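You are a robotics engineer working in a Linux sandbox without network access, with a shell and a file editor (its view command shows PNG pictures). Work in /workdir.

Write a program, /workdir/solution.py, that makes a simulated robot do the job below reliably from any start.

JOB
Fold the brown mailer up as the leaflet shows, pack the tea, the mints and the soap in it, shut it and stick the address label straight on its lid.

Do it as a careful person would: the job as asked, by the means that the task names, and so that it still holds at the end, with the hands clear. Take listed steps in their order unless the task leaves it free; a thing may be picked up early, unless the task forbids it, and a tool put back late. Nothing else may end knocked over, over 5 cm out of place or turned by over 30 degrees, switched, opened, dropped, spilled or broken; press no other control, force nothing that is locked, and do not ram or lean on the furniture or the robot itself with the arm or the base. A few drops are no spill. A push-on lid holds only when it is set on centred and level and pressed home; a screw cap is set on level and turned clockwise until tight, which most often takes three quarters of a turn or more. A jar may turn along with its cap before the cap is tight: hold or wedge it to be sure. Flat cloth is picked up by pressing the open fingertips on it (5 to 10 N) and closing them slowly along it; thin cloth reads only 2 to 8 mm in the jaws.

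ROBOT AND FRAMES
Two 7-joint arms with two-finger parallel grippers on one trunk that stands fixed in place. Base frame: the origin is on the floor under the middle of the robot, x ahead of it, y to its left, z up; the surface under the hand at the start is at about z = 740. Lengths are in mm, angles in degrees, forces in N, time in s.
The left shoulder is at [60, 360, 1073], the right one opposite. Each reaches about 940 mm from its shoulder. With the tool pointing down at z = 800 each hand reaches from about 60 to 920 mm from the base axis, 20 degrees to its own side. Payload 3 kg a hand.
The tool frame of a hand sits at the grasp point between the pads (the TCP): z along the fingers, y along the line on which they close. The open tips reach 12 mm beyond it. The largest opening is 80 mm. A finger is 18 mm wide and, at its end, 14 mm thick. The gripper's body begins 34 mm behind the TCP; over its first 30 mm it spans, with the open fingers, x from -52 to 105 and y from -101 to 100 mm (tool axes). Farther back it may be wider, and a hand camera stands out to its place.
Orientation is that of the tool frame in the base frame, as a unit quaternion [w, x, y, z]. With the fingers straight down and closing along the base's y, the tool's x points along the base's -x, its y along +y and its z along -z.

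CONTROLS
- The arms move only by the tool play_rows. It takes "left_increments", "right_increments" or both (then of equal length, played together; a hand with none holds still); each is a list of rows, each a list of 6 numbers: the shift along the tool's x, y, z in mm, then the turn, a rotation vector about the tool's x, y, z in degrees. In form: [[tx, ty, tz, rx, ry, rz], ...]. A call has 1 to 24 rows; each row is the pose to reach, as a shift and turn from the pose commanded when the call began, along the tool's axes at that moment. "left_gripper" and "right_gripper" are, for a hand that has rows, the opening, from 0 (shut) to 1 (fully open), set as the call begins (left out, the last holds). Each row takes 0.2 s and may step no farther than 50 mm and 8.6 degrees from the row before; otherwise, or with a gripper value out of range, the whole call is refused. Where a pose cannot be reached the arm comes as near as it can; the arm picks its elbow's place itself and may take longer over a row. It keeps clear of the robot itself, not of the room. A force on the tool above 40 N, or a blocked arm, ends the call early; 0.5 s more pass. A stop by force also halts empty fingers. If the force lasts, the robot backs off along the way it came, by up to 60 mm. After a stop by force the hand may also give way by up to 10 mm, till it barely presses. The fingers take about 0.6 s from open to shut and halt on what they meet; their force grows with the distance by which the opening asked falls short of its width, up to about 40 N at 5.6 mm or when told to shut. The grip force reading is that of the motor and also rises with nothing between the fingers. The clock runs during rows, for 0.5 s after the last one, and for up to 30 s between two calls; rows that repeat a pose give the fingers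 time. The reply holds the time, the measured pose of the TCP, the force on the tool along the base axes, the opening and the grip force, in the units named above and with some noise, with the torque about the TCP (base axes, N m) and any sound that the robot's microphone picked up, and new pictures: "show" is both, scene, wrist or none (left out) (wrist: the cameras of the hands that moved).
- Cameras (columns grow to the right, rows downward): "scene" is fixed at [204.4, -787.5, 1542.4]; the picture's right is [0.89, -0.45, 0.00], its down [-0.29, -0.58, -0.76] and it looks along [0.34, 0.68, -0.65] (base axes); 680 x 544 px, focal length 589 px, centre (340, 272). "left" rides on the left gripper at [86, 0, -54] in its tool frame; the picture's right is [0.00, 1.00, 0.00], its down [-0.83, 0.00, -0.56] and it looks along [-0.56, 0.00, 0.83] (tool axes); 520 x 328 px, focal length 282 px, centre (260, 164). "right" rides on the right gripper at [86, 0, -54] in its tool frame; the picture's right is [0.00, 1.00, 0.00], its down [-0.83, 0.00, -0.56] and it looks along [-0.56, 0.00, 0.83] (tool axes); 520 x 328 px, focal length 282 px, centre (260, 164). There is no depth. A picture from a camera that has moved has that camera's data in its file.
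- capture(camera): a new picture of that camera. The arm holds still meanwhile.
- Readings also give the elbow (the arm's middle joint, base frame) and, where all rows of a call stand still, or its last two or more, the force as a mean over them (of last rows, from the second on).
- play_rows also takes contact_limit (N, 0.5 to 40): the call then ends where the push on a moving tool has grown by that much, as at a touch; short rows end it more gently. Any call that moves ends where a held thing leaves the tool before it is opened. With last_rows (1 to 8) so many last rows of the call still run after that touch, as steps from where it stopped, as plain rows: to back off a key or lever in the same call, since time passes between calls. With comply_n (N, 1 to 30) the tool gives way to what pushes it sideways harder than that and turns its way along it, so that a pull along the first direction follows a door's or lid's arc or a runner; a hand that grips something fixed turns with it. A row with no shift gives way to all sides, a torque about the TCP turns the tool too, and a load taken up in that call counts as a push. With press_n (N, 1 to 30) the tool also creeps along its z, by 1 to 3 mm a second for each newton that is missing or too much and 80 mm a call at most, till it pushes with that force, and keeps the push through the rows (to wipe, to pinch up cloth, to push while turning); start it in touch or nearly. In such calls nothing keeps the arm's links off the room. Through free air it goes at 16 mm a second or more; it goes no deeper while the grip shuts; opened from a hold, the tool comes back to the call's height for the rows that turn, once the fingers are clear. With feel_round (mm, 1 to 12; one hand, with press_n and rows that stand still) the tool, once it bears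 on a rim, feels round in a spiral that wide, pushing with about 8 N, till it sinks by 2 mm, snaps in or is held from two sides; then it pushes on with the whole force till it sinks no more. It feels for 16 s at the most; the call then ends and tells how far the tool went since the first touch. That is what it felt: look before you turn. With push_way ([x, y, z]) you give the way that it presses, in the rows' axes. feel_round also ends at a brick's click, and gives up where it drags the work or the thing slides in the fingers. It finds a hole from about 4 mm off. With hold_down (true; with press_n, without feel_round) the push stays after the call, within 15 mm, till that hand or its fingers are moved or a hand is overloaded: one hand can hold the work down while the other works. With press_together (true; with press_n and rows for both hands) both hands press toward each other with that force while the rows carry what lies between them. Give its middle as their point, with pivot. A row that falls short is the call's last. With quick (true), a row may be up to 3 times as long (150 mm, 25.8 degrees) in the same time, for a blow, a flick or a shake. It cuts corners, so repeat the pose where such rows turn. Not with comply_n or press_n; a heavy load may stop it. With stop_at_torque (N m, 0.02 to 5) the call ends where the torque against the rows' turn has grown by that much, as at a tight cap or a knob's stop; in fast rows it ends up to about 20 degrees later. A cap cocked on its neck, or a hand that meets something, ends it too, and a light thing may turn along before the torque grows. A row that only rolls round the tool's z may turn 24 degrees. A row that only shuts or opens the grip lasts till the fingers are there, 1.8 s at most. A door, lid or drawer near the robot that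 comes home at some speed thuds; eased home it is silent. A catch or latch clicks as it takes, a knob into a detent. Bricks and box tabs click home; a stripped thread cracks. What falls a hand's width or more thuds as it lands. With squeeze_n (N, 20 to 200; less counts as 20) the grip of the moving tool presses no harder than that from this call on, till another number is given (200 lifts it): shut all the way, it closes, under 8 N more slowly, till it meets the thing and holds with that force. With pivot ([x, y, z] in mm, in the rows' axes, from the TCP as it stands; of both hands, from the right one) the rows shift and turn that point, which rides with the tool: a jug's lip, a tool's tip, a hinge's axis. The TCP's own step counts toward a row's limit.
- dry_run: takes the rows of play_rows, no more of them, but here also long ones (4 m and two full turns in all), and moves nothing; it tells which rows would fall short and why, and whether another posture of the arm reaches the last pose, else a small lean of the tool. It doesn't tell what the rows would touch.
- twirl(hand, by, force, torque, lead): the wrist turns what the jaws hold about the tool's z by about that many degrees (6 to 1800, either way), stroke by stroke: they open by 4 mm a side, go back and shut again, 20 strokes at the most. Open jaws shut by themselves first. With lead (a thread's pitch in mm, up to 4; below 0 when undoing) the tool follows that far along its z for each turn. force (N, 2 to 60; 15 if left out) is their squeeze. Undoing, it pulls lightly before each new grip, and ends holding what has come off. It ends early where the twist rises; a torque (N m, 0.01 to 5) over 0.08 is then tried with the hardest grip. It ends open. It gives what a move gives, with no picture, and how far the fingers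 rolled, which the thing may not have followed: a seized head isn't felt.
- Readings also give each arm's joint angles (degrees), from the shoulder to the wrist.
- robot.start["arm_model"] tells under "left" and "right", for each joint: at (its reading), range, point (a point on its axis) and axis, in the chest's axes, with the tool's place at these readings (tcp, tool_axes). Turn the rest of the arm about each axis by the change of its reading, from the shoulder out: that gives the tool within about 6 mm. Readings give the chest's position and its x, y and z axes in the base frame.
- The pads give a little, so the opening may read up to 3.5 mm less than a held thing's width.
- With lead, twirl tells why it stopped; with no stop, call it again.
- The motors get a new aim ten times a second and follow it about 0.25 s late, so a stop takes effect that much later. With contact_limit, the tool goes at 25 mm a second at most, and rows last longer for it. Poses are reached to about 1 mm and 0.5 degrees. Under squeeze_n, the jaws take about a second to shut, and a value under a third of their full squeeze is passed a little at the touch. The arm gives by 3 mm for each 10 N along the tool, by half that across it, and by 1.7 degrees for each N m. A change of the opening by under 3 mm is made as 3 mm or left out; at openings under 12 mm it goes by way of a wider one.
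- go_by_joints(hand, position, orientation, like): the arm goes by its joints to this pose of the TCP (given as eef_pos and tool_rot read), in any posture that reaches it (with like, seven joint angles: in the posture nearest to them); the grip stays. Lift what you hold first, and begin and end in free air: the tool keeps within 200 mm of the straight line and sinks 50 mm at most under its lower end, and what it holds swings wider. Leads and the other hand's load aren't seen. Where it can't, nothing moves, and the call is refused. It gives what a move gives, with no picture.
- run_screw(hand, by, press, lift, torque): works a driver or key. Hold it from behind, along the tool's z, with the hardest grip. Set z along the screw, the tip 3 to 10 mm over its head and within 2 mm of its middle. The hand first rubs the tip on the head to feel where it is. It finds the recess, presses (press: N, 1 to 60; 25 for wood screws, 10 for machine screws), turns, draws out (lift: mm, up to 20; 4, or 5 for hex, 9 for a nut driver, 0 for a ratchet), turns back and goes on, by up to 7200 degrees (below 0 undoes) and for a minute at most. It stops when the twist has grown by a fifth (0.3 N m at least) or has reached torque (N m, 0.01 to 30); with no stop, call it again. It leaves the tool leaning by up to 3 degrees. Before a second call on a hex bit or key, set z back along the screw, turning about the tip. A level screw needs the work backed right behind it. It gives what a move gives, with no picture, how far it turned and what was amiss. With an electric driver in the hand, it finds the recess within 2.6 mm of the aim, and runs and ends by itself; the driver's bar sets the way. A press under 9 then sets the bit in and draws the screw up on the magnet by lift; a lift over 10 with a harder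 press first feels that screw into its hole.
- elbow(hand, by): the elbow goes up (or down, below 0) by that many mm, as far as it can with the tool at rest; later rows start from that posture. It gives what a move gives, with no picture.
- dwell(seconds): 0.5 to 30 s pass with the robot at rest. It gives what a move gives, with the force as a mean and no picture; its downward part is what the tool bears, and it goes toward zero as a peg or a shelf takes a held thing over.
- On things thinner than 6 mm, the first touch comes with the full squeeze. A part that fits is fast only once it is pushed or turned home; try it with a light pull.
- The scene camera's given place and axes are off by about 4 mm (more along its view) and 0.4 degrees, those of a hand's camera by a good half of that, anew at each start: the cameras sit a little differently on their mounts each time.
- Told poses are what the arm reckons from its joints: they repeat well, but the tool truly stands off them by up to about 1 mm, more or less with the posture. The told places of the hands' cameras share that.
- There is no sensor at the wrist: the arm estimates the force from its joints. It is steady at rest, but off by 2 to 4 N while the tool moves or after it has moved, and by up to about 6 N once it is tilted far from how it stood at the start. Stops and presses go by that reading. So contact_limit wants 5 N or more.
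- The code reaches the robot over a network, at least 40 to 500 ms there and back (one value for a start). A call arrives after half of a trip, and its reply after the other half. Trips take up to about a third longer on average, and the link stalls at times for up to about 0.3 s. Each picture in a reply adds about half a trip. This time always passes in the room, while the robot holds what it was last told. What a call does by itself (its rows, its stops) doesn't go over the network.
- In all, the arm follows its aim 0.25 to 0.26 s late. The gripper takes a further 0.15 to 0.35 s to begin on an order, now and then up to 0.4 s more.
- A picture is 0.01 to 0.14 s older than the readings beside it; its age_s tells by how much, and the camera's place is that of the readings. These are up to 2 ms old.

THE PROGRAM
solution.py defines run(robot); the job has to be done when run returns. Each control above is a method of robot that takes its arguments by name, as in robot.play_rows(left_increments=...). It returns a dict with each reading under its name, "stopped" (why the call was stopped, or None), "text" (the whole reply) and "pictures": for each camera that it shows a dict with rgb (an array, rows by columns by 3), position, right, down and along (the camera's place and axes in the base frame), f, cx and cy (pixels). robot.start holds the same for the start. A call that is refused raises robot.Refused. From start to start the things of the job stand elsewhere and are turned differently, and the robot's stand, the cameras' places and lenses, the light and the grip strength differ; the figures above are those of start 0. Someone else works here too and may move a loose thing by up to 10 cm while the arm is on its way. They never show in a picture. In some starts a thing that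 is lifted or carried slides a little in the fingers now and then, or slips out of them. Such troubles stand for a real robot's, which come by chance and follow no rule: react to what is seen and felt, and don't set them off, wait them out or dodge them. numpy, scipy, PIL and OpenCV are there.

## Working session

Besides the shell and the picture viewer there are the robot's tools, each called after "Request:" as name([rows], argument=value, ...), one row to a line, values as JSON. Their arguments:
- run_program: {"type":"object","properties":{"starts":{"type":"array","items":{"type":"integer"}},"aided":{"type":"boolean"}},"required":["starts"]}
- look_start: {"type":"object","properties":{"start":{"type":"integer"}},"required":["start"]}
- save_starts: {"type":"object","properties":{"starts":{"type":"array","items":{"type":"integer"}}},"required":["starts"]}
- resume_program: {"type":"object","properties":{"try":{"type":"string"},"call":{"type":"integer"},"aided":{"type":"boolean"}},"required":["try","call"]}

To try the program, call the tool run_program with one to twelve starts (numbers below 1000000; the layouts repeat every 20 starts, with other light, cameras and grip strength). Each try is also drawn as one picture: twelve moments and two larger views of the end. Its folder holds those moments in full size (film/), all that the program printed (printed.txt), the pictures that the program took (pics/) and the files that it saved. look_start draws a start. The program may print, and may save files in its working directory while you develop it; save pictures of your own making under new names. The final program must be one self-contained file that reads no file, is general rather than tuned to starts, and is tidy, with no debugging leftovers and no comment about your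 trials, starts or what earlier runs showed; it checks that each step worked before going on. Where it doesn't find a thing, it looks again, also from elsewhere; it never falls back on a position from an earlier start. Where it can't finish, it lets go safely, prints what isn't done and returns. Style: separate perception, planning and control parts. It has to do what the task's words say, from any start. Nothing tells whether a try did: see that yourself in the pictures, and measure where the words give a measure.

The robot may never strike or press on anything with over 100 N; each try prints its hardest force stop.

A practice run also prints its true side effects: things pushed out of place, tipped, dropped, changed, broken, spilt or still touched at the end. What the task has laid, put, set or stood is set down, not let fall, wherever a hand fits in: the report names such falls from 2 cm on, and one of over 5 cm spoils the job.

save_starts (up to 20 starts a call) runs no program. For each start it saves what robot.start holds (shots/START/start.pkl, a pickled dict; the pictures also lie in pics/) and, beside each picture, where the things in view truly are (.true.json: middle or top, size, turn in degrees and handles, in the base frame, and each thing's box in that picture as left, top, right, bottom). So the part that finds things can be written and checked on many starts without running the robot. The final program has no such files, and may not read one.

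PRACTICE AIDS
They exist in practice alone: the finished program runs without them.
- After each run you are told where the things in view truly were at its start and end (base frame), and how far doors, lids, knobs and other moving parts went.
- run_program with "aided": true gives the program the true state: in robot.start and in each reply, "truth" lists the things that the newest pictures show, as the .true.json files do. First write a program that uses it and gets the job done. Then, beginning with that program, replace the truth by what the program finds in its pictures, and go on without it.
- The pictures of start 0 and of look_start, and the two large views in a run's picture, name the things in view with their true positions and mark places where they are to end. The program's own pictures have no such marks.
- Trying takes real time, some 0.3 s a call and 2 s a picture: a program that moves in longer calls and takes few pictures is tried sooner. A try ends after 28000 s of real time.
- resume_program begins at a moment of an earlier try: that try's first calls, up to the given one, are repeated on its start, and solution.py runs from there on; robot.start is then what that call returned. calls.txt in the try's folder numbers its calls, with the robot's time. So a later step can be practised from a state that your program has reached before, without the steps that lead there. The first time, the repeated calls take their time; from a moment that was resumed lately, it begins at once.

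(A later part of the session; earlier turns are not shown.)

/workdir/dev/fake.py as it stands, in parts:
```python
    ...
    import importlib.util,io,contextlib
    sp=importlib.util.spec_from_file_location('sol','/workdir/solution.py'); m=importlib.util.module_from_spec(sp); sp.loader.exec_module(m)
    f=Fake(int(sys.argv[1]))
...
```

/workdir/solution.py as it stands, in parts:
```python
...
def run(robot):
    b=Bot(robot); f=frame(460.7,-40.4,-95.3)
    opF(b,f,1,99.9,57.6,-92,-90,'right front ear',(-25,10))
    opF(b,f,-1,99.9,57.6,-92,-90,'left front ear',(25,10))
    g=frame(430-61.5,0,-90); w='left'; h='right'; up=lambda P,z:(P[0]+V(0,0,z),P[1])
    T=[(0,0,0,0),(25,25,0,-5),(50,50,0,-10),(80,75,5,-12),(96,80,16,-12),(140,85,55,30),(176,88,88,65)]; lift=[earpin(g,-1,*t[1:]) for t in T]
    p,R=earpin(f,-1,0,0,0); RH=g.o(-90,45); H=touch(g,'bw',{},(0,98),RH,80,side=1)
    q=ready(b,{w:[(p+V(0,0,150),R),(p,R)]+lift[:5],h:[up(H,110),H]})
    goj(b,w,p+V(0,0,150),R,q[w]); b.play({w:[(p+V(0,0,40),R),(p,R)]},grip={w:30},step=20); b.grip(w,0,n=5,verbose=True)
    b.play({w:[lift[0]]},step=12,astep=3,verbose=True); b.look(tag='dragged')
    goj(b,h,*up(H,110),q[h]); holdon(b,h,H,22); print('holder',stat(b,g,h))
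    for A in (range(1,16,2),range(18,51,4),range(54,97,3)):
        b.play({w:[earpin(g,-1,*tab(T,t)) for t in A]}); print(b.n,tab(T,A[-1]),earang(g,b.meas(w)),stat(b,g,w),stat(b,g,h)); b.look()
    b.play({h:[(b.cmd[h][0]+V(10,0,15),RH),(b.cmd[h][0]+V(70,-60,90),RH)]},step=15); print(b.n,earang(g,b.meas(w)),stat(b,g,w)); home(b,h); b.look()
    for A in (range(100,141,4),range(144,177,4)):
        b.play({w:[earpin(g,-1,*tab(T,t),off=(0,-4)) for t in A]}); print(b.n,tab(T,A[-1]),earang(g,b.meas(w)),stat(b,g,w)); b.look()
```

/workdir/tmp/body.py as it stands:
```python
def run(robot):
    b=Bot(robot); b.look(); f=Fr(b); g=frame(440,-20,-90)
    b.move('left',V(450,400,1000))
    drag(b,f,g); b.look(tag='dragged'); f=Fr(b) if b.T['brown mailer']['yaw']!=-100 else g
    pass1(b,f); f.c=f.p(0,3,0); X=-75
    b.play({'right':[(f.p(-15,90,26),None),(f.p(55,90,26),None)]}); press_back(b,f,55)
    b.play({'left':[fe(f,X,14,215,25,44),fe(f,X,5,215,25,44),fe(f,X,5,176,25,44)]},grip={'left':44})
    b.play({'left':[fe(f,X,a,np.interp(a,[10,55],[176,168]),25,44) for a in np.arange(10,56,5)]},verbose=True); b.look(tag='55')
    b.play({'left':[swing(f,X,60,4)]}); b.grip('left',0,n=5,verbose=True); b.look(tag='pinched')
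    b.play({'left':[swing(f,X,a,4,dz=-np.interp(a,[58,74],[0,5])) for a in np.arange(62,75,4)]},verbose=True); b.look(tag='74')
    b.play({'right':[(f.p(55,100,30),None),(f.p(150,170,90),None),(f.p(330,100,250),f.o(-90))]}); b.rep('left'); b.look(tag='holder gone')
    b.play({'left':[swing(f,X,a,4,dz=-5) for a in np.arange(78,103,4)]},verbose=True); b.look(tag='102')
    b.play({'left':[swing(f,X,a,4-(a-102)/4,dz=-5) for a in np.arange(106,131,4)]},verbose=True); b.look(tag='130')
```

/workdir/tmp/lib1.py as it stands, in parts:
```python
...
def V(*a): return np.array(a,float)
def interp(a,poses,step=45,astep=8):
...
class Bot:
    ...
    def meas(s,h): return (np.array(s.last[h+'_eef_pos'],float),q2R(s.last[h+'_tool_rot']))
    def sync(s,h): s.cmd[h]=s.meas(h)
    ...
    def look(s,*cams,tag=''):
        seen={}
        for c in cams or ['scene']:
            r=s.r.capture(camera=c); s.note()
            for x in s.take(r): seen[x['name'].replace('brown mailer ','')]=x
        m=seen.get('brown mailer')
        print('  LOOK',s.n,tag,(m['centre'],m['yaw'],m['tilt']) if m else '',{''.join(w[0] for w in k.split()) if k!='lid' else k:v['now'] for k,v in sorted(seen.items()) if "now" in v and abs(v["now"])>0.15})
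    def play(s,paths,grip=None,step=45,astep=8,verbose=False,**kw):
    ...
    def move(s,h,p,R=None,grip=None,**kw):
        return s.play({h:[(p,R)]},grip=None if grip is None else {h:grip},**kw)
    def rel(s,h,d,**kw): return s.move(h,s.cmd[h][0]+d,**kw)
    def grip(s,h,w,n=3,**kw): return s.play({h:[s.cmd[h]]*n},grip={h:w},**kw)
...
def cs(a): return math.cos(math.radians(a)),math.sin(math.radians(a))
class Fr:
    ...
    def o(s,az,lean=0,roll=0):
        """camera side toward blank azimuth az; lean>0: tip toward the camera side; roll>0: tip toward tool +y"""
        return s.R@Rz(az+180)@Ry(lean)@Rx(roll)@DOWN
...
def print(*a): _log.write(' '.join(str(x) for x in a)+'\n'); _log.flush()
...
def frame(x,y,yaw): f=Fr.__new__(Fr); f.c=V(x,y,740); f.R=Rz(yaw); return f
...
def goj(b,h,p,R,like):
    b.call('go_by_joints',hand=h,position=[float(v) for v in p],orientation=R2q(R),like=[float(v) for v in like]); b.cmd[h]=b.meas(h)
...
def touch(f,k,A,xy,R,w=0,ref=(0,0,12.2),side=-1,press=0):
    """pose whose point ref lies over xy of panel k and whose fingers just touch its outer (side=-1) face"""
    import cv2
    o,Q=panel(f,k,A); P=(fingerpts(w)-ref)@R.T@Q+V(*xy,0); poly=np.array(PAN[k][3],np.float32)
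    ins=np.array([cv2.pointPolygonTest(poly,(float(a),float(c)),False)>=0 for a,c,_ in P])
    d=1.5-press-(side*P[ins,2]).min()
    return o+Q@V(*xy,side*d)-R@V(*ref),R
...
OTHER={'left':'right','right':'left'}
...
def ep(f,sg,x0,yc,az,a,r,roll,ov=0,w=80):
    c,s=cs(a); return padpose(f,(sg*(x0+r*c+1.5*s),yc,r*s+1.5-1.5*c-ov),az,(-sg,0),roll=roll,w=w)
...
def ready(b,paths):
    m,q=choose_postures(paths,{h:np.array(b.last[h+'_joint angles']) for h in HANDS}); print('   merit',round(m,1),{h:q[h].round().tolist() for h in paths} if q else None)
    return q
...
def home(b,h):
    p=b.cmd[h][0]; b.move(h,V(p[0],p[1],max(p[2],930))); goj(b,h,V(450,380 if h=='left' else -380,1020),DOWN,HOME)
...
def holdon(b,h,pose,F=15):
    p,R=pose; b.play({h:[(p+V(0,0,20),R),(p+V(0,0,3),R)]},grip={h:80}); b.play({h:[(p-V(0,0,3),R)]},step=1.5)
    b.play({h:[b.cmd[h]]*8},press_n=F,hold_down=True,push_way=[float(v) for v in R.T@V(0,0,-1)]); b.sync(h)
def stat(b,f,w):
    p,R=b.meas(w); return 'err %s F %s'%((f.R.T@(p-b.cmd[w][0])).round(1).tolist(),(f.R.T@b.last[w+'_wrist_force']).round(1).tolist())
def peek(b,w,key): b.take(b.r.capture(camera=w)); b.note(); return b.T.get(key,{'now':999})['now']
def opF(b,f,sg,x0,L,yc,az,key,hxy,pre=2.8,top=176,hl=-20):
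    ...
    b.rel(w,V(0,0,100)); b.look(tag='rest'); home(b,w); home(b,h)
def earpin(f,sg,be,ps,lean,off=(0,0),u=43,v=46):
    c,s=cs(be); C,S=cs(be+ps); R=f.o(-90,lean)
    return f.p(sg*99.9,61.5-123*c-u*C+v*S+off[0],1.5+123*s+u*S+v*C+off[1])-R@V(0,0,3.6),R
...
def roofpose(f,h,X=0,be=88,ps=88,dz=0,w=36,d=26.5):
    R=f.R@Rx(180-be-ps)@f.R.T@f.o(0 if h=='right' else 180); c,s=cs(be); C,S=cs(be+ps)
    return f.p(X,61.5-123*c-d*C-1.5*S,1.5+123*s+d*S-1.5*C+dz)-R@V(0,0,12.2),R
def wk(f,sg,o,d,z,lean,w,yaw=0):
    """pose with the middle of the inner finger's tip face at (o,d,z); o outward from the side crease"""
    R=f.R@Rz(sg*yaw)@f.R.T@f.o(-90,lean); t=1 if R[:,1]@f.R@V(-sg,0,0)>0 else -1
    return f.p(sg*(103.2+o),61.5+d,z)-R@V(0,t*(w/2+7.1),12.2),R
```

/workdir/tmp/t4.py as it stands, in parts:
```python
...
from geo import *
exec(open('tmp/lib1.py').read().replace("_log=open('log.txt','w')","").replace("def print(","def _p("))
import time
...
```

```bash
cd /workdir; python - <<'E'
s=open('tmp/lib1.py').read(); i=s.index('def opF'); j=s.index('def earpin')
s=s[:i]+'''def opF(b,f,sg,x0,L,yc,az,key,hxy,pre=3.5,top=176,hl=-25,F=25,on='base'):
    w='right' if sg>0 else 'left'; h=OTHER[w]; e=lambda *a,**k:ep(f,sg,x0,yc,az,*a,**k); err=lambda:f.R.T@(b.meas(w)[0]-b.cmd[w][0])
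    RH=f.o(-az,hl); H=lambda z:touch(f,'base',{},(0,0),RH,80,side=1,press=-z); H0=H; H=lambda z:(H0(z)[0]+f.R@V(*hxy,0),RH); p,R=e(0,L+6,2.5)
    ro=lambda a:np.interp(a,[10,45,60,110],[2.5,30,30,3]); E=lambda a,r,dz=0:e(a,r-np.interp(a,[45,75],[0,10]),ro(a),ov=-.5-dz)
    q=ready(b,{h:[H(170),H(0)],w:[(p+V(0,0,190),R),(p,R)]+[E(a,L) for a in range(0,177,8)]})
    goj(b,h,*H(170),q[h]); holdon(b,h,H(0),F)
    goj(b,w,p+V(0,0,190),R,q[w])
    for k in range(4):
        b.play({w:[(p+V(0,0,20),R),(p+V(0,0,4),R)]},grip={w:80})
        b.move(w,p-V(0,0,2),step=1.5); dz=err()[2]-2-.3; print(key,'table',round(dz,1),stat(b,f,w))
        b.play({w:[(p+V(0,0,dz),R),(e(0,L-2,2.5)[0]+V(0,0,dz),R)]},step=1.5); print('  ',stat(b,f,w))
        r=L-2+sg*err()[0]-pre; r=min(max(r,L-8),L+2); b.move(w,e(0,r,2.5)[0]+V(0,0,dz),step=1.5); print('  r',round(r,1),stat(b,f,w))
        for A in ([0,1,2,4,6,8,10],range(13,47,3),list(range(52,top-3,6))+[top]):
            b.play({w:[E(a,r,dz) for a in A]}); s=stat(b,f,w); now=peek(b,w,key); print('  ',b.n,A[-1],'=>',now,s)
            if now<min(A[-1]-5,A[-1]*.75) and b.last['time']: break
        else: break
        b.play({w:[(p+V(0,0,60),R)]})
    else: raise RuntimeError('slip')
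    b.play({w:[e(a,r-10,3) for a in range(top-10,69,-10)]})
    b.rel(w,V(0,0,100)); b.look(tag='rest'); home(b,w); home(b,h)
'''+s[j:]
open('tmp/lib1.py','w').write(s)
s=open('solution.py').read(); s=s[s.index('def run('):].replace('(-25,10)','(-45,-25)').replace('(25,10)','(45,-25)'); open('tmp/body.py','w').write(s)
E
./mk 047 61 < tmp/body.py; python dev/fake.py 9; grep merit log.txt
```

```text
calls 128 flagged 10
[call 119] gap (10.1, 'lamp', 'l5c') low (167.2, 'shank', 'left') short 0.0 {'l': [41, 2, -8, 148, -18, 21, 49]}
[call 80] gap (10.8, 'l5c', 'body') low (192.2, 'shank', 'right') short 0.0 {'r': [64, -14, -26, 157, -7, 33, 50]}
[call 78] gap (12.2, 'l5c', 'body') low (91.8, 'shank', 'right') short 0.0 {'r': [66, -8, -27, 158, -3, 27, 47]}
[call 97] gap (16.4, 'body', 'lamp') low (20.7, 'shank', 'left') short 0.0 {'l': [-79, -40, 137, 133, 67, 30, -2]}
   merit 6.8 {'left': [-25.0, 45.0, 72.0, 114.0, -27.0, 73.0, -125.0], 'right': [57.0, -23.0, -26.0, 162.0, -13.0, 38.0, 48.0]}
   merit 13.2 {'right': [-44.0, 39.0, 79.0, 127.0, -23.0, 67.0, -123.0], 'left': [-32.0, -34.0, 74.0, 149.0, 47.0, 51.0, 0.0]}
   merit 6.0 {'left': [39.0, -9.0, 5.0, 151.0, 1.0, 38.0, 37.0], 'right': [36.0, 38.0, -4.0, 94.0, 24.0, 88.0, 22.0]}
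```

Request:
resume_program(try="047_start9", call=61, aided=true)

```text
start 9: the program crashed; ended at 133 s after 14 calls; force stops 1, the hardest at 47 N; side effects: wo box is still touched; picture: runs/049_start9/film.png
truly, at the start (base frame, mm): brown mailer middle [424.0, -83.0, 741.0], turned -100.0 degrees; tea middle [649.0, 225.0, 750.0], turned 138.0 degrees; brown mailer inside top [428.0, -83.0, 743.0], turned -100.0 degrees; mints middle [349.0, 289.0, 749.0], turned -126.0 degrees; soap middle [568.0, 356.0, 750.0], turned -34.0 degrees; address label middle [539.0, -387.0, 815.0], turned -125.0 degrees; brown mailer left inner wall middle [460.0, 121.0, 741.0], turned to 0.0 degrees (shut 90.0, open 0.0); brown mailer left wall top middle [453.0, 87.0, 741.0], turned to 0.0 degrees (shut 90.0, open 0.0); brown mailer left outer wall middle [447.0, 51.0, 741.0], turned to 0.0 degrees (shut 90.0, open 0.0); brown mailer left back ear middle [537.0, 27.0, 741.0], turned to 0.0 degrees (shut 90.0, open 0.0); brown mailer right lid wing middle [588.0, -229.0, 741.0], turned to 0.0 degrees (shut 90.0, open 0.0); brown mailer left front ear middle [354.0, 59.0, 741.0], turned to -0.0 degrees (shut 90.0, open 0.0); brown mailer lid middle [607.0, -115.0, 741.0], turned to -0.0 degrees (shut 90.0, open 0.0); brown mailer tuck flap middle [695.0, -130.0, 741.0], turned to -0.0 degrees (shut 90.0, open 0.0); label feeder middle [573.0, -411.0, 777.0], turned -125.0 degrees; brown mailer right back ear middle [493.0, -224.0, 741.0], turned to 0.0 degrees (shut 90.0, open 0.0)
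truly, at the end (base frame, mm): brown mailer middle [461.0, -40.0, 742.0], turned -96.0 degrees; tea middle [649.0, 225.0, 750.0], turned 138.0 degrees; brown mailer inside top [465.0, -40.0, 743.0], turned -96.0 degrees; mints middle [349.0, 289.0, 749.0], turned -126.0 degrees; soap middle [568.0, 356.0, 750.0], turned -34.0 degrees; address label middle [539.0, -387.0, 815.0], turned -125.0 degrees; brown mailer right front ear middle [356.0, -154.0, 754.0], turned to 27.0 degrees (shut 90.0, open 0.0); brown mailer front wall middle [367.0, -30.0, 742.0], turned to 0.0 degrees (shut 90.0, open 0.0); brown mailer left outer wall middle [474.0, 96.0, 742.0], turned to 0.0 degrees (shut 90.0, open 0.0); brown mailer left front ear middle [381.0, 96.0, 742.0], turned to 0.0 degrees (shut 90.0, open 0.0); brown mailer back wall middle [554.0, -49.0, 742.0], turned to -0.0 degrees (shut 90.0, open 0.0); brown mailer right outer wall middle [447.0, -175.0, 742.0], turned to 0.0 degrees (shut 90.0, open 0.0); brown mailer left back ear middle [563.0, 50.0, 769.0], turned to 90.4 degrees (shut 90.0, open 0.0); brown mailer left wall top middle [478.0, 131.0, 742.0], turned to -0.0 degrees (shut 90.0, open 0.0); brown mailer right wall top middle [443.0, -211.0, 742.0], turned to -0.0 degrees (shut 90.0, open 0.0); brown mailer right inner wall middle [440.0, -246.0, 742.0], turned to -0.0 degrees (shut 90.0, open 0.0)
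truly, parts that move: brown mailer left inner wall turns from 90 (shut) to 0 (open) degrees: 0 at the start, 0 to 0 on the way, -0 at the end; brown mailer left wall top turns from 90 (shut) to 0 (open) degrees: 0 at the start, 0 to 0 on the way, -0 at the end; brown mailer left outer wall turns from 90 (shut) to 0 (open) degrees: 0 at the start, 0 to 0 on the way, 0 at the end; brown mailer left back ear turns from 90 (shut) to 0 (open) degrees: 0 at the start, 0 to 90.4 on the way, 90.4 at the end; brown mailer right lid wing turns from 90 (shut) to 0 (open) degrees: 0 at the start, 0 to 0.1 on the way, 0.1 at the end; brown mailer left front ear turns from 90 (shut) to 0 (open) degrees: -0 at the start, -0 to -0 on the way, 0 at the end; brown mailer lid turns from 90 (shut) to 0 (open) degrees: -0 at the start, -0 to -0 on the way, -0 at the end; brown mailer tuck flap turns from 90 (shut) to 0 (open) degrees: -0 at the start, -0 to -0 on the way, -0 at the end
Traceback (most recent call last):
  File "solution.py", line 360, in run
    opF(b,f,1,99.9,57.6,-92,-90,'right front ear',(-45,-25))
    ~~~^^^^^^^^^^^^^^^^^^^^^^^^^^^^^^^^^^^^^^^^^^^^^^^^^^^^^
  File "solution.py", line 336, in opF
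    b.play({w:[E(a,r,dz) for a in A]}); s=stat(b,f,w); now=peek(b,w,key); print('  ',b.n,A[-1],'=>',now,s)
    ~~~~~~^^^^^^^^^^^^^^^^^^^^^^^^^^^^
  File "solution.py", line 65, in play
    raise RuntimeError('short')
RuntimeError: short
```

```bash
cd /workdir; cat runs/049*/log.txt
```

```text
   merit 6.8 {'left': [-25.0, 45.0, 72.0, 114.0, -27.0, 73.0, -125.0], 'right': [57.0, -23.0, -26.0, 162.0, -13.0, 38.0, 48.0]}
right front ear table -0.3 err [0.4, 0.3, 2.0] F [-1.9, -0.7, 8.9]
   err [2.0, 0.1, 0.2] F [4.9, -0.2, 6.2]
  r 54.1 err [3.0, 0.3, 0.3] F [5.7, -1.6, 6.3]
   72 10 => 8.4 err [2.9, 0.3, -1.1] F [5.5, -1.3, -0.6]
   74 46 => 43.1 err [2.4, 0.4, 0.4] F [6.7, -1.6, 0.3]
   TXT ['stopped in row 6 (right hand): the force on the tool passed its limit at 47 N (the readings are from after the stop); the commanded pose is now the measured one']
   #75 right p=[ 360.8 -124.7  816.1] err=[ -6.8 -76.2  55.6] rerr=[18.  -2.5 -0.1] F=[-0.1, 1.1, -1.8] w=80.0 g=0.1
```

```bash
cd /workdir
python - <<'E'
s=open('tmp/lib1.py').read(); i=s.index('        for A in ([0,1,2,4,6,8,10]'); j=s.index("    b.rel(w,V(0,0,100)); b.look(tag='rest'); home(b,w); home(b,h)\ndef earpin")
s=s[:i]+'''        b.play({w:[E(a,r,dz) for a in [0,1,2,4,6,8,10,*range(13,56,3)]]}); s=stat(b,f,w); now=peek(b,w,key); print('  ',b.n,'=>',now,s)
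        b.play({w:[e(55,L+9,30),e(40,L+9,30),e(25,L+9,28),e(8,L+9,25)]})
        if now>40 or not b.last['time']: break
    else: raise RuntimeError('slip')
    print('   rest',peek(b,w,key))
    b.play({w:[e(7.5,L+1,25),e(7.5,L-4,25)]+[e(a,np.interp(a,[8,45],[L-5,L-10]),np.interp(a,[8,30,55,110],[25,35,35,3])) for a in [11,16,22,*range(30,top-3,8),top]]}); print('  ',stat(b,f,w))
    b.play({w:[e(a,L-10,3) for a in range(top-12,69,-12)]})
'''+s[j:]
s=s.replace("E=lambda a,r,dz=0:e(a,r-np.interp(a,[45,75],[0,10]),ro(a),ov=-.5-dz)","E=lambda a,r,dz=0:e(a,r,ro(a),ov=-.5-dz)")
s=s.replace("b.play({w:[(p+V(0,0,20),R),(p+V(0,0,4),R)]},grip={w:80})\n        b.move(w,p-V(0,0,2)","b.play({w:[(p+V(0,0,20),R),(p+V(0,0,4),R)]},grip={w:80})\n        b.move(w,p-V(0,0,2)")
s=s.replace("[E(a,L) for a in range(0,177,8)]})\n    goj(b,h,*H(170),q[h]); holdon(b,h,H(0),F)","[E(a,L-min(a/6,10)) for a in range(0,177,8)]})\n    goj(b,h,*H(170),q[h]); holdon(b,h,H(0),F)")
open('tmp/lib1.py','w').write(s)
E
sed -i 's/(-45,-25)/(-45,-12)/; s/(45,-25)/(45,-12)/' tmp/body.py; ./mk 047 61 < tmp/body.py; python dev/fake.py 9; grep merit log.txt
```

```text
calls 126 flagged 7
[call 79] gap (6.4, 'l5c', 'body') low (192.2, 'shank', 'right') short 0.0 {'r': [61, -13, -22, 157, -5, 33, 49]}
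[call 77] gap (6.7, 'l5c', 'body') low (97.9, 'shank', 'right') short 0.0 {'r': [62, -8, -23, 158, -2, 28, 47]}
[call 117] gap (10.1, 'lamp', 'l5c') low (167.2, 'shank', 'left') short 0.0 {'l': [41, 2, -8, 148, -18, 21, 49]}
[call 75] gap (13.7, 'l5c', 'l7') low (16.5, 'shank', 'right') short 0.0 {'r': [55, 24, -5, 146, 27, 8, 29]}
   merit 6.8 {'left': [-17.0, 36.0, 61.0, 112.0, -16.0, 71.0, -133.0], 'right': [57.0, -23.0, -26.0, 162.0, -13.0, 38.0, 48.0]}
   merit 17.1 {'right': [-45.0, 50.0, 81.0, 124.0, -33.0, 72.0, -116.0], 'left': [58.0, -11.0, -20.0, 152.0, -3.0, 37.0, 36.0]}
   merit 6.0 {'left': [39.0, -9.0, 5.0, 151.0, 1.0, 38.0, 37.0], 'right': [36.0, 38.0, -4.0, 94.0, 24.0, 88.0, 22.0]}
```

```bash
cd /workdir; sed -i 's/(-45,-12)/(-52,-5)/; s/(45,-12)/(52,-5)/' tmp/body.py; ./mk 047 61 < tmp/body.py; python dev/fake.py 9; grep merit log.txt
```

```text
calls 126 flagged 7
[call 117] gap (10.1, 'lamp', 'l5c') low (167.2, 'shank', 'left') short 0.0 {'l': [41, 2, -8, 148, -18, 21, 49]}
[call 79] gap (15.1, 'l5c', 'body') low (192.2, 'shank', 'right') short 0.0 {'r': [61, -13, -22, 157, -5, 33, 49]}
[call 77] gap (15.5, 'l5c', 'body') low (97.9, 'shank', 'right') short 0.0 {'r': [62, -8, -23, 158, -2, 28, 47]}
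[call 100] gap (20.8, 'body', 'l5c') low (192.2, 'shank', 'left') short 0.0 {'l': [84, -5, -39, 147, -1, 35, 40]}
   merit 6.8 {'left': [-18.0, 36.0, 61.0, 111.0, -17.0, 71.0, -134.0], 'right': [57.0, -23.0, -26.0, 162.0, -13.0, 38.0, 48.0]}
   merit 14.6 {'right': [-38.0, 30.0, 70.0, 125.0, -13.0, 65.0, -132.0], 'left': [79.0, -14.0, -41.0, 152.0, -12.0, 38.0, 42.0]}
   merit 6.0 {'left': [39.0, -9.0, 5.0, 151.0, 1.0, 38.0, 37.0], 'right': [36.0, 38.0, -4.0, 94.0, 24.0, 88.0, 22.0]}
```

Request:
resume_program(try="047_start9", call=61, aided=true)

```text
start 9: the program ran to its end; ended at 244 s after 72 calls; force stops 0; side effects: wo box left front ear is still touched; picture: runs/050_start9/film.png
truly, at the start (base frame, mm): brown mailer middle [424.0, -83.0, 741.0], turned -100.0 degrees; tea middle [649.0, 225.0, 750.0], turned 138.0 degrees; brown mailer inside top [428.0, -83.0, 743.0], turned -100.0 degrees; mints middle [349.0, 289.0, 749.0], turned -126.0 degrees; soap middle [568.0, 356.0, 750.0], turned -34.0 degrees; address label middle [539.0, -387.0, 815.0], turned -125.0 degrees; brown mailer left inner wall middle [460.0, 121.0, 741.0], turned to 0.0 degrees (shut 90.0, open 0.0); brown mailer left wall top middle [453.0, 87.0, 741.0], turned to 0.0 degrees (shut 90.0, open 0.0); brown mailer left outer wall middle [447.0, 51.0, 741.0], turned to 0.0 degrees (shut 90.0, open 0.0); brown mailer left back ear middle [537.0, 27.0, 741.0], turned to 0.0 degrees (shut 90.0, open 0.0); brown mailer right lid wing middle [588.0, -229.0, 741.0], turned to 0.0 degrees (shut 90.0, open 0.0); brown mailer left front ear middle [354.0, 59.0, 741.0], turned to -0.0 degrees (shut 90.0, open 0.0); brown mailer lid middle [607.0, -115.0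, 741.0], turned to -0.0 degrees (shut 90.0, open 0.0); brown mailer tuck flap middle [695.0, -130.0, 741.0], turned to -0.0 degrees (shut 90.0, open 0.0); label feeder middle [573.0, -411.0, 777.0], turned -125.0 degrees; brown mailer right back ear middle [493.0, -224.0, 741.0], turned to 0.0 degrees (shut 90.0, open 0.0)
truly, at the end (base frame, mm): brown mailer middle [430.0, 0.0, 803.0], turned -90.0 degrees; tea middle [649.0, 225.0, 750.0], turned 138.0 degrees; address label middle [539.0, -387.0, 815.0], turned -125.0 degrees; brown mailer left front ear middle [461.0, 99.0, 844.0], turned to 90.5 degrees (shut 90.0, open 0.0); brown mailer left outer wall middle [430.0, 136.0, 803.0], turned to 0.3 degrees (shut 90.0, open 0.0); brown mailer left wall top middle [430.0, 172.0, 803.0], turned to -0.0 degrees (shut 90.0, open 0.0); brown mailer front wall middle [456.0, 0.0, 871.0], turned to 82.5 degrees (shut 90.0, open 0.0); brown mailer left inner wall middle [431.0, 207.0, 803.0], turned to -0.0 degrees (shut 90.0, open 0.0); brown mailer left lid wing middle [562.0, 116.0, 742.0], turned to 0.1 degrees (shut 90.0, open 0.0); brown mailer back wall middle [469.0, 0.0, 741.0], turned to 84.6 degrees (shut 90.0, open 0.0); brown mailer lid middle [561.0, 0.0, 742.0], turned to 0.2 degrees (shut 90.0, open 0.0); brown mailer right front ear middle [461.0, -101.0, 844.0], turned to 88.8 degrees (shut 90.0, open 0.0); brown mailer right back ear middle [467.0, -100.0, 769.0], turned to 89.6 degrees (shut 90.0, open 0.0); brown mailer tuck flap middle [650.0, 0.0, 742.0], turned to -0.0 degrees (shut 90.0, open 0.0); brown mailer right outer wall middle [431.0, -136.0, 803.0], turned to 0.4 degrees (shut 90.0, open 0.0); brown mailer right lid wing middle [562.0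, -116.0, 742.0], turned to 0.1 degrees (shut 90.0, open 0.0)
truly, parts that move: brown mailer left inner wall turns from 90 (shut) to 0 (open) degrees: 0 at the start, 0 to 0 on the way, -0 at the end; brown mailer left wall top turns from 90 (shut) to 0 (open) degrees: 0 at the start, 0 to 0 on the way, -0 at the end; brown mailer left outer wall turns from 90 (shut) to 0 (open) degrees: 0 at the start, 0 to 0.3 on the way, 0.3 at the end; brown mailer left back ear turns from 90 (shut) to 0 (open) degrees: 0 at the start, 0 to 90.4 on the way, 90.3 at the end; brown mailer right lid wing turns from 90 (shut) to 0 (open) degrees: 0 at the start, 0 to 0.1 on the way, 0.1 at the end; brown mailer left front ear turns from 90 (shut) to 0 (open) degrees: -0 at the start, -0 to 172 on the way, 90.5 at the end; brown mailer lid turns from 90 (shut) to 0 (open) degrees: -0 at the start, -0 to 0.5 on the way, 0.2 at the end; brown mailer tuck flap turns from 90 (shut) to 0 (open) degrees: -0 at the start, -0 to -0 on the way, -0 at the end
```

```bash
cd /workdir; cat runs/050*/log.txt
```

```text
   merit 6.8 {'left': [-18.0, 36.0, 61.0, 111.0, -17.0, 71.0, -134.0], 'right': [57.0, -23.0, -26.0, 162.0, -13.0, 38.0, 48.0]}
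right front ear table -0.0 err [-0.5, -0.9, 2.3] F [-2.2, -0.4, 10.7]
   err [3.3, -1.4, 0.3] F [7.3, -1.7, 7.1]
  r 55.4 err [3.5, -1.4, 0.3] F [7.3, -1.9, 7.4]
   72 => 6.6 err [-0.1, -0.8, -0.4] F [0.5, -0.3, -3.3]
right front ear table -0.0 err [-0.5, -1.0, 2.3] F [-0.2, -2.4, 10.7]
   err [1.8, -1.1, 0.5] F [5.6, 1.3, 4.6]
  r 53.9 err [2.9, -0.9, 0.4] F [6.9, 2.0, 6.0]
   79 => 54.6 err [-0.1, -0.2, -0.7] F [1.4, 2.1, -1.1]
   rest 23.8
   err [0.6, -0.5, 2.9] F [1.0, -1.8, 5.3]
  LOOK 85 rest ([461.0, -40.0, 741.0], -95.0, 0) {'lbe': 90.4, 'rbe': 89.7, 'rfe': 88.9}
   merit 17.0 {'right': [-45.0, 50.0, 81.0, 123.0, -33.0, 73.0, -117.0], 'left': [58.0, -11.0, -20.0, 152.0, -3.0, 37.0, 36.0]}
left front ear table 0.2 err [0.1, -1.1, 2.5] F [1.7, -1.7, 5.9]
   err [-2.0, -1.1, 0.4] F [-6.3, 0.7, 3.0]
  r 54.1 err [-3.4, -1.1, 0.4] F [-8.1, 0.9, 3.0]
   100 => 53.4 err [-1.7, -0.8, 1.1] F [-5.4, -1.9, 5.7]
   rest 22.9
   err [-0.1, -1.4, 2.5] F [-0.7, -2.3, 8.0]
  LOOK 106 rest ([461.0, -40.0, 741.0], -95.0, 0) {'lbe': 90.4, 'lfe': 88.8, 'rbe': 89.7, 'rfe': 88.8}
   merit 6.0 {'left': [39.0, -9.0, 5.0, 151.0, 1.0, 38.0, 37.0], 'right': [36.0, 38.0, -4.0, 94.0, 24.0, 88.0, 22.0]}
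   #113 left p=[365.7  68.6 791.5] err=[-0.2 -0.1  0.4] rerr=[-0.1  0.1  0.1] F=[-0.1, -2.1, 1.0] w=2.9 g=31.0
   #114 left p=[264.5 100.8 791.7] err=[0.5 0.9 0.6] rerr=[-0.2  0.1 -0. ] F=[0.4, -1.7, 0.0] w=2.9 g=31.5
  LOOK 115 dragged ([369.0, 1.0, 742.0], -90.0, 0) {'lbe': 90.3, 'lfe': 89.8, 'rbe': 89.6, 'rfe': 88.8}
holder err [0.0, 0.0, 0.0] F [5.8, -6.9, 21.0]
120 [15.0, 0.0, -3.0] (15.2, -2.8) err [-1.2, -2.4, -1.1] F [-1.6, -4.1, -3.0] err [-0.6, 1.2, 0.2] F [4.0, -4.5, 22.4]
  LOOK 121  ([372.0, 2.0, 758.0], -90.0, 16) {'bw': 15.4, 'fw': -6.6, 'lbe': 90.3, 'lfe': 90.7, 'lid': 0.3, 'rbe': 89.6}
122 [50.0, 0.0, -10.0] (49.9, -1.8) err [-1.5, -2.3, 0.0] F [-2.6, -3.9, 0.0] err [-0.4, 2.0, 0.0] F [3.1, -3.8, 22.4]
  LOOK 123  ([392.0, 2.0, 789.0], -90.0, 50) {'bw': 49.2, 'fw': -7.0, 'lbe': 90.3, 'lfe': 90.4, 'lid': 0.5, 'rbe': 89.6, 'row': 0.2}
124 [80.0, 16.0, -12.0] (81.1, 10.0) err [-0.7, -0.9, 4.5] F [-5.6, -1.6, 9.3] err [-0.5, 2.5, 0.0] F [3.3, -3.0, 21.6]
  LOOK 125  ([422.0, 1.0, 802.0], -90.0, 79) {'bw': 79.4, 'fw': 5.2, 'lbe': 90.3, 'lfe': 90.7, 'low': 0.3, 'lid': 0.5, 'rbe': 89.6, 'row': 0.5}
126 (81.1, 10.9) err [1.0, -0.3, 3.8] F [-0.5, -0.9, 7.0]
  LOOK 129  ([424.0, -1.0, 802.0], -89.0, 78) {'bw': 78.2, 'fw': 6.7, 'lbe': 90.3, 'lfe': 90.7, 'low': 0.3, 'lid': 0.2, 'rbe': 89.6, 'rfe': 88.8, 'row': 0.4}
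130 [85.0, 55.0, 30.0] (85.3, 53.7) err [0.9, 0.8, 5.1] F [1.2, -1.6, 9.3]
  LOOK 131  ([428.0, -1.0, 802.0], -90.0, 82) {'bw': 81.9, 'fw': 49.4, 'lbe': 90.3, 'lfe': 90.8, 'low': 0.3, 'lid': 0.2, 'rbe': 89.6, 'rfe': 88.8}
132 [88.0, 88.0, 65.0] (88.3, 87.4) err [0.6, 0.9, 4.2] F [-0.3, -2.1, 14.8]
  LOOK 133  ([430.0, 0.0, 803.0], -90.0, 85) {'bw': 84.6, 'fw': 82.5, 'lbe': 90.3, 'lfe': 90.5, 'low': 0.3, 'lid': 0.2, 'rbe': 89.6, 'rfe': 88.8, 'row': 0.4}
```

```bash
cd /workdir
ls runs/050*/pics runs/050*/film; grep -n . runs/050*/calls.txt | tail -28 | cut -c1-100
```

```text
runs/050_start9/film:
00_105s.png
01_120s.png
02_138s.png
03_153s.png
04_164s.png
05_188s.png
06_198s.png
07_209s.png
08_226s.png
09_232s.png
10_242s.png
11_244s.png

runs/050_start9/pics:
093_right.json
093_right.png
101_right.json
101_right.png
104_right.json
104_right.png
109_scene.json
109_scene.png
127_left.json
127_left.png
129_left.json
129_left.png
134_scene.json
134_scene.png
144_scene.json
144_scene.png
150_scene.json
150_scene.png
152_scene.json
152_scene.png
154_scene.json
154_scene.png
158_scene.json
158_scene.png
160_scene.json
160_scene.png
162_scene.json
162_scene.png
106:106 198.2 s capture
107:107 199.1 s play_rows
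108:108 201.4 s go_by_joints
109:109 202.8 s play_rows
110:110 206.9 s go_by_joints
111:111 209.0 s go_by_joints
112:112 211.2 s play_rows
113:113 213.2 s play_rows
114:114 215.6 s play_rows
115:115 215.7 s capture
116:116 218.3 s go_by_joints
117:117 219.8 s play_rows
118:118 221.2 s play_rows
119:119 223.4 s play_rows
120:120 225.6 s play_rows
121:121 225.8 s capture
122:122 228.3 s play_rows
123:123 228.4 s capture
124:124 232.1 s play_rows
125:125 232.2 s capture
126:126 234.9 s play_rows
127:127 235.9 s play_rows
128:128 238.6 s go_by_joints
129:129 238.7 s capture
130:130 241.6 s play_rows
131:131 241.7 s capture
132:132 244.2 s play_rows
133:133 244.3 s capture
```

View /workdir/runs/050_start9/pics/162_scene.png

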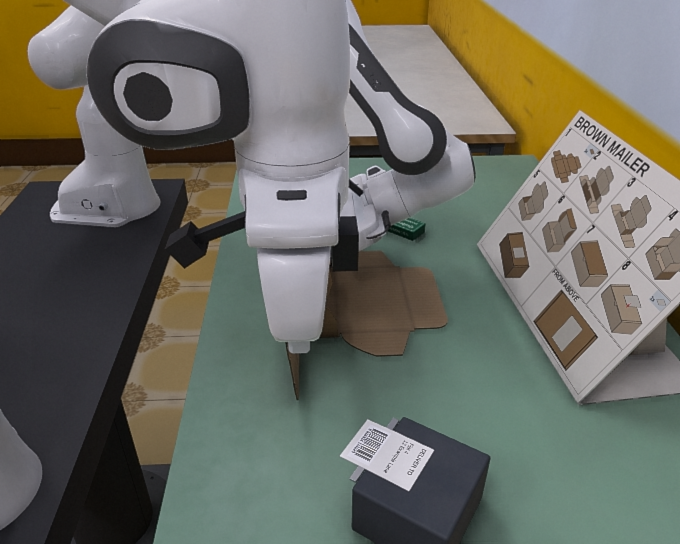

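```bash
cd /workdir; cat >> tmp/lib1.py <<'E'
def up(P,z): return (P[0]+V(0,0,z),P[1])
def back(P,d): return (P[0]-P[1][:,2]*d,P[1])
def sidepath(f,sg,w=45,lean=66,be=88):
    def A(a,z=96,l=0,rho=116):
        c,s=cs(a); off=1.5+8.8*c+7.1*s; return wk(f,sg,rho*c+off*s,rho*s-off*c-z*cs(be)[0],z,l,w)
    def B(be_,r):
        c,s=cs(be_); off=1.5+7.1*c+3.7*s; return wk(f,sg,-2*s-r*s+off*c,65+5*s+r*c+off*s-2,62,lean,w)
    start=wk(f,sg,116,-26,96,0,w)
    swing=[A(a) for a in range(0,81,8)]+[A(84,l=10),A(86,l=30),A(88,l=50),A(89,90,lean),A(90,62,lean)]
    roll=[B(x,np.interp(x,[0,90],[52,47])) for x in range(0,91,9)]
    push=[wk(f,sg,-(w-3)-7.1,d,62,lean,w) for d in(66,60,54,48,42,39)]
    return start,swing,roll,push
def side(b,f,sg,q=None):
    w='right' if sg>0 else 'left'; h=OTHER[w]; start,sw,ro,pu=sidepath(f,sg)
    q=q or ready(b,{w:[up(start,90),start]+sw+ro+pu})
    goj(b,w,*up(start,90),q[w]); b.play({w:[up(start,30),start]},grip={w:45})
    for P in(sw[:7],sw[7:],ro[:6],ro[6:],pu):
        b.play({w:P},step=20); print(b.n,stat(b,f,w),'|',stat(b,f,h)); b.look()
    for W in(34,23,13,0):
        b.play({w:[wk(f,sg,-(max(W,9)-2)-7.1,39,62,66,max(W,9))]},step=3); b.grip(w,W,n=3); print(b.n,W,b.last[w+'_grip_width'],b.last[w+'_grip_force'],stat(b,f,w),'|',stat(b,f,h)); b.look()
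    b.grip(w,26); b.play({w:[back(b.cmd[w],70)]},step=20); b.look(tag='released')
E
./mk 050 133 <<'E'
def run(robot):
    b=Bot(robot); g=frame(435.5-61.5,0,-90); w='left'; h='right'
    P=earpin(g,-1,88,88,65,off=(0,-4.5),u=38.7,v=52.1); b.play({w:[P]},step=2); b.look(tag='C')
    H=roofpose(g,h); start,sw,ro,pu=sidepath(g,-1)
    q=ready(b,{h:[up(H,90),H],w:[up(start,90),start]+sw+ro+pu})
    goj(b,h,*up(H,90),q[h]); b.play({h:[up(H,20),up(H,5)]},grip={h:36}); b.play({h:[up(H,-4)]},step=1.5); print(stat(b,g,h),stat(b,g,w)); b.look()
    b.grip(w,24); b.play({h:[b.cmd[h]]*8},press_n=24,hold_down=True,push_way=[float(v) for v in H[1].T@V(0,0,-1)]); print('holder',g.R.T@(b.meas(h)[0]-H[0]),stat(b,g,h)); b.sync(h)
    b.play({w:[back(b.cmd[w],60),(b.cmd[w][0]+V(60,70,110),b.cmd[w][1])]},step=30); b.look(tag='held')
    side(b,g,-1,q)
E
python dev/fake.py 9; grep merit log.txt
```

```text
calls 170 flagged 5
[call 138] gap (17.5, 'body', 'tip') low (138.7, 'shank', 'right') short 0.0 {'r': [27, 15, 15, 132, -13, 30, -37]}
[call 140] gap (17.5, 'body', 'tip') low (43.6, 'lamp', 'left') short 0.0 {'l': [22, 51, 1, 87, 21, 104, 16]}
[call 141] gap (17.5, 'body', 'tip') low (138.7, 'shank', 'right') short 0.0 {'r': [27, 15, 15, 132, -13, 30, -37]}
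[call 154] gap (18.7, 'cam', 'lamp') low (37.4, 'lamp', 'left') short 0.0 {'l': [9, 57, 18, 82, 11, 104, 25]}
   merit 9.6 {'right': [26.0, 4.0, 17.0, 130.0, -6.0, 43.0, -43.0], 'left': [7.0, -19.0, 12.0, 161.0, 6.0, 38.0, 13.0]}
```

Request:
resume_program(try="050_start9", call=133, aided=true)

```text
start 9: the program crashed; ended at 279 s after 27 calls; force stops 0; side effects: wo box front is still touched; wo box left side is still touched; wo box left inner is still touched; picture: runs/051_start9/film.png
truly, at the start (base frame, mm): brown mailer middle [424.0, -83.0, 741.0], turned -100.0 degrees; tea middle [649.0, 225.0, 750.0], turned 138.0 degrees; brown mailer inside top [428.0, -83.0, 743.0], turned -100.0 degrees; mints middle [349.0, 289.0, 749.0], turned -126.0 degrees; soap middle [568.0, 356.0, 750.0], turned -34.0 degrees; address label middle [539.0, -387.0, 815.0], turned -125.0 degrees; brown mailer left inner wall middle [460.0, 121.0, 741.0], turned to 0.0 degrees (shut 90.0, open 0.0); brown mailer left wall top middle [453.0, 87.0, 741.0], turned to 0.0 degrees (shut 90.0, open 0.0); brown mailer left outer wall middle [447.0, 51.0, 741.0], turned to 0.0 degrees (shut 90.0, open 0.0); brown mailer left back ear middle [537.0, 27.0, 741.0], turned to 0.0 degrees (shut 90.0, open 0.0); brown mailer right lid wing middle [588.0, -229.0, 741.0], turned to 0.0 degrees (shut 90.0, open 0.0); brown mailer left front ear middle [354.0, 59.0, 741.0], turned to -0.0 degrees (shut 90.0, open 0.0); brown mailer lid middle [607.0, -115.0, 741.0], turned to -0.0 degrees (shut 90.0, open 0.0); brown mailer tuck flap middle [695.0, -130.0, 741.0], turned to -0.0 degrees (shut 90.0, open 0.0); label feeder middle [573.0, -411.0, 777.0],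 turned -125.0 degrees; brown mailer right back ear middle [493.0, -224.0, 741.0], turned to 0.0 degrees (shut 90.0, open 0.0)
truly, at the end (base frame, mm): brown mailer middle [435.0, 0.0, 803.0], turned -90.0 degrees; tea middle [649.0, 225.0, 750.0], turned 138.0 degrees; mints middle [349.0, 289.0, 749.0], turned -126.0 degrees; soap middle [568.0, 356.0, 750.0], turned -34.0 degrees; address label middle [539.0, -387.0, 815.0], turned -125.0 degrees; brown mailer left wall top middle [499.0, 101.0, 804.0], turned to 98.4 degrees (shut 90.0, open 0.0); brown mailer front wall middle [466.0, 0.0, 866.0], turned to 88.4 degrees (shut 90.0, open 0.0); brown mailer left inner wall middle [470.0, 83.0, 804.0], turned to 56.2 degrees (shut 90.0, open 0.0); brown mailer left outer wall middle [467.0, 104.0, 804.0], turned to 89.4 degrees (shut 90.0, open 0.0); brown mailer left front ear middle [466.0, 100.0, 838.0], turned to 89.5 degrees (shut 90.0, open 0.0); brown mailer left back ear middle [467.0, 100.0, 769.0], turned to 89.6 degrees (shut 90.0, open 0.0); brown mailer left lid wing middle [562.0, 117.0, 742.0], turned to 0.1 degrees (shut 90.0, open 0.0); brown mailer right front ear middle [466.0, -100.0, 838.0], turned to 88.8 degrees (shut 90.0, open 0.0); brown mailer back wall middle [469.0, 0.0, 741.0], turned to 88.9 degrees (shut 90.0, open 0.0); brown mailer lid middle [561.0, 0.0, 742.0], turned to 0.2 degrees (shut 90.0, open 0.0); brown mailer right back ear middle [467.0, -100.0, 769.0], turned to 89.6 degrees (shut 90.0, open 0.0)
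truly, parts that move: brown mailer left inner wall turns from 90 (shut) to 0 (open) degrees: 0 at the start, 0 to 56.2 on the way, 56.2 at the end; brown mailer left wall top turns from 90 (shut) to 0 (open) degrees: 0 at the start, 0 to 98.8 on the way, 98.4 at the end; brown mailer left outer wall turns from 90 (shut) to 0 (open) degrees: 0 at the start, 0 to 90.4 on the way, 89.4 at the end; brown mailer left back ear turns from 90 (shut) to 0 (open) degrees: 0 at the start, 0 to 90.4 on the way, 89.6 at the end; brown mailer right lid wing turns from 90 (shut) to 0 (open) degrees: 0 at the start, 0 to 0.1 on the way, 0.1 at the end; brown mailer left front ear turns from 90 (shut) to 0 (open) degrees: -0 at the start, -0 to 172 on the way, 89.5 at the end; brown mailer lid turns from 90 (shut) to 0 (open) degrees: -0 at the start, -0 to 0.5 on the way, 0.2 at the end; brown mailer tuck flap turns from 90 (shut) to 0 (open) degrees: -0 at the start, -0 to -0 on the way, -0 at the end
Traceback (most recent call last):
  File "solution.py", line 387, in run
    side(b,g,-1,q)
    ~~~~^^^^^^^^^^
  File "solution.py", line 376, in side
    b.play({w:[wk(f,sg,-(max(W,9)-2)-7.1,39,62,66,max(W,9))]},step=3); b.grip(w,W,n=3); print(b.n,W,b.last[w+'_grip_width'],b.last[w+'_grip_force'],stat(b,f,w),'|',stat(b,f,h)); b.look()
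                                                                       ~~~~~~^^^^^^^^^
  File "solution.py", line 78, in grip
    def grip(s,h,w,n=3,**kw): return s.play({h:[s.cmd[h]]*n},grip={h:w},**kw)
                                     ~~~~~~^^^^^^^^^^^^^^^^^^^^^^^^^^^^^^^^^^
  File "solution.py", line 65, in play
    raise RuntimeError('short')
RuntimeError: short
```

```bash
cd /workdir; cat runs/051*/log.txt
```

```text
  LOOK 135 C ([433.0, 0.0, 803.0], -90.0, 87) {'bw': 87.5, 'fw': 86.1, 'lbe': 90.3, 'lfe': 90.6, 'low': 0.3, 'lid': 0.2, 'rbe': 89.6, 'rfe': 88.8}
   merit 9.6 {'right': [26.0, 4.0, 17.0, 130.0, -6.0, 43.0, -43.0], 'left': [7.0, -19.0, 12.0, 161.0, 6.0, 38.0, 13.0]}
err [0.2, 0.8, 4.1] F [3.1, 0.4, 6.9] err [0.7, 0.6, 3.3] F [1.1, -0.4, 10.6]
  LOOK 139  ([434.0, 0.0, 803.0], -90.0, 88) {'bw': 88.2, 'fw': 87.7, 'lbe': 90.3, 'lfe': 90.4, 'low': 0.3, 'lid': 0.2, 'rfe': 88.8}
holder [ 0.2         2.81285445 -0.74024577] err [0.2, 2.8, 3.3] F [7.3, -0.6, 24.4]
  LOOK 143 held ([435.0, 0.0, 803.0], -90.0, 89) {'bw': 89.0, 'fw': 88.2, 'lbe': 90.3, 'lfe': 88.8, 'low': 0.3, 'rbe': 89.6, 'rfe': 88.8, 'row': 0.4}
146 err [0.2, 0.5, 0.2] F [-0.8, 0.6, -0.7] | err [-0.2, 0.5, 0.0] F [7.3, 0.8, 24.6]
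  LOOK 147  ([435.0, 0.0, 803.0], -90.0, 89) {'bw': 89.4, 'fw': 87.8, 'lbe': 90.3, 'lfe': 88.8, 'liw': 4.7, 'low': 45.2, 'lwt': 5.8, 'rbe': 89.6, 'rfe': 88.8}
148 err [-0.4, 0.8, -0.2] F [-0.0, -0.1, 1.9] | err [-0.2, -0.2, 0.0] F [6.8, -1.3, 25.9]
  LOOK 149  ([435.0, 0.0, 803.0], -90.0, 89) {'bw': 89.0, 'fw': 88.1, 'lbe': 90.3, 'lfe': 89.3, 'liw': 4.8, 'low': 86.9, 'lwt': 5.4, 'rbe': 89.6, 'rfe': 88.8}
150 err [-0.8, 0.6, -0.2] F [-1.2, -1.7, 1.9] | err [-0.2, -0.1, -0.1] F [5.8, -0.6, 24.8]
  LOOK 151  ([435.0, 0.0, 803.0], -90.0, 89) {'bw': 89.0, 'fw': 88.1, 'lbe': 90.3, 'lfe': 90.1, 'liw': 13.1, 'low': 90.4, 'lwt': 30.8, 'lid': 0.2, 'rfe': 88.8}
152 err [0.1, 1.0, -0.1] F [0.8, 0.7, 2.7] | err [-0.5, -0.7, 0.1] F [6.4, -2.0, 23.7]
  LOOK 153  ([435.0, 0.0, 803.0], -90.0, 89) {'bw': 88.8, 'fw': 88.3, 'lbe': 90.3, 'lfe': 90.0, 'liw': 12.1, 'low': 90.4, 'lwt': 73.1, 'lid': 0.2, 'rfe': 88.8}
154 err [0.0, 1.9, 0.2] F [0.8, 2.6, 3.6] | err [-0.5, -0.8, 0.1] F [6.4, -2.2, 23.5]
  LOOK 155  ([435.0, 0.0, 803.0], -90.0, 89) {'bw': 88.7, 'fw': 88.4, 'lbe': 89.8, 'lfe': 89.8, 'liw': 29.0, 'low': 88.5, 'lwt': 98.7, 'lid': 0.2, 'rfe': 88.8}
157 34 32.9 3.2 err [-0.7, 0.7, 0.2] F [-0.3, -0.3, 3.1] | err [-0.5, -0.5, 0.0] F [6.2, -1.4, 23.3]
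  LOOK 158  ([435.0, 0.0, 803.0], -90.0, 89) {'bw': 88.8, 'fw': 88.4, 'lbe': 89.6, 'lfe': 89.5, 'liw': 40.9, 'low': 89.4, 'lwt': 98.6, 'lid': 0.2, 'rfe': 88.8}
   TXT ['stopped in row 3 (left hand): the held thing left the tool; the commanded pose is now the measured one']
   #160 left p=[486.2  94.4 807. ] err=[0.6 0.7 0. ] rerr=[0.2 0.  0.3] F=[-2.6, -0.7, 2.1] w=22.6 g=3.5
```

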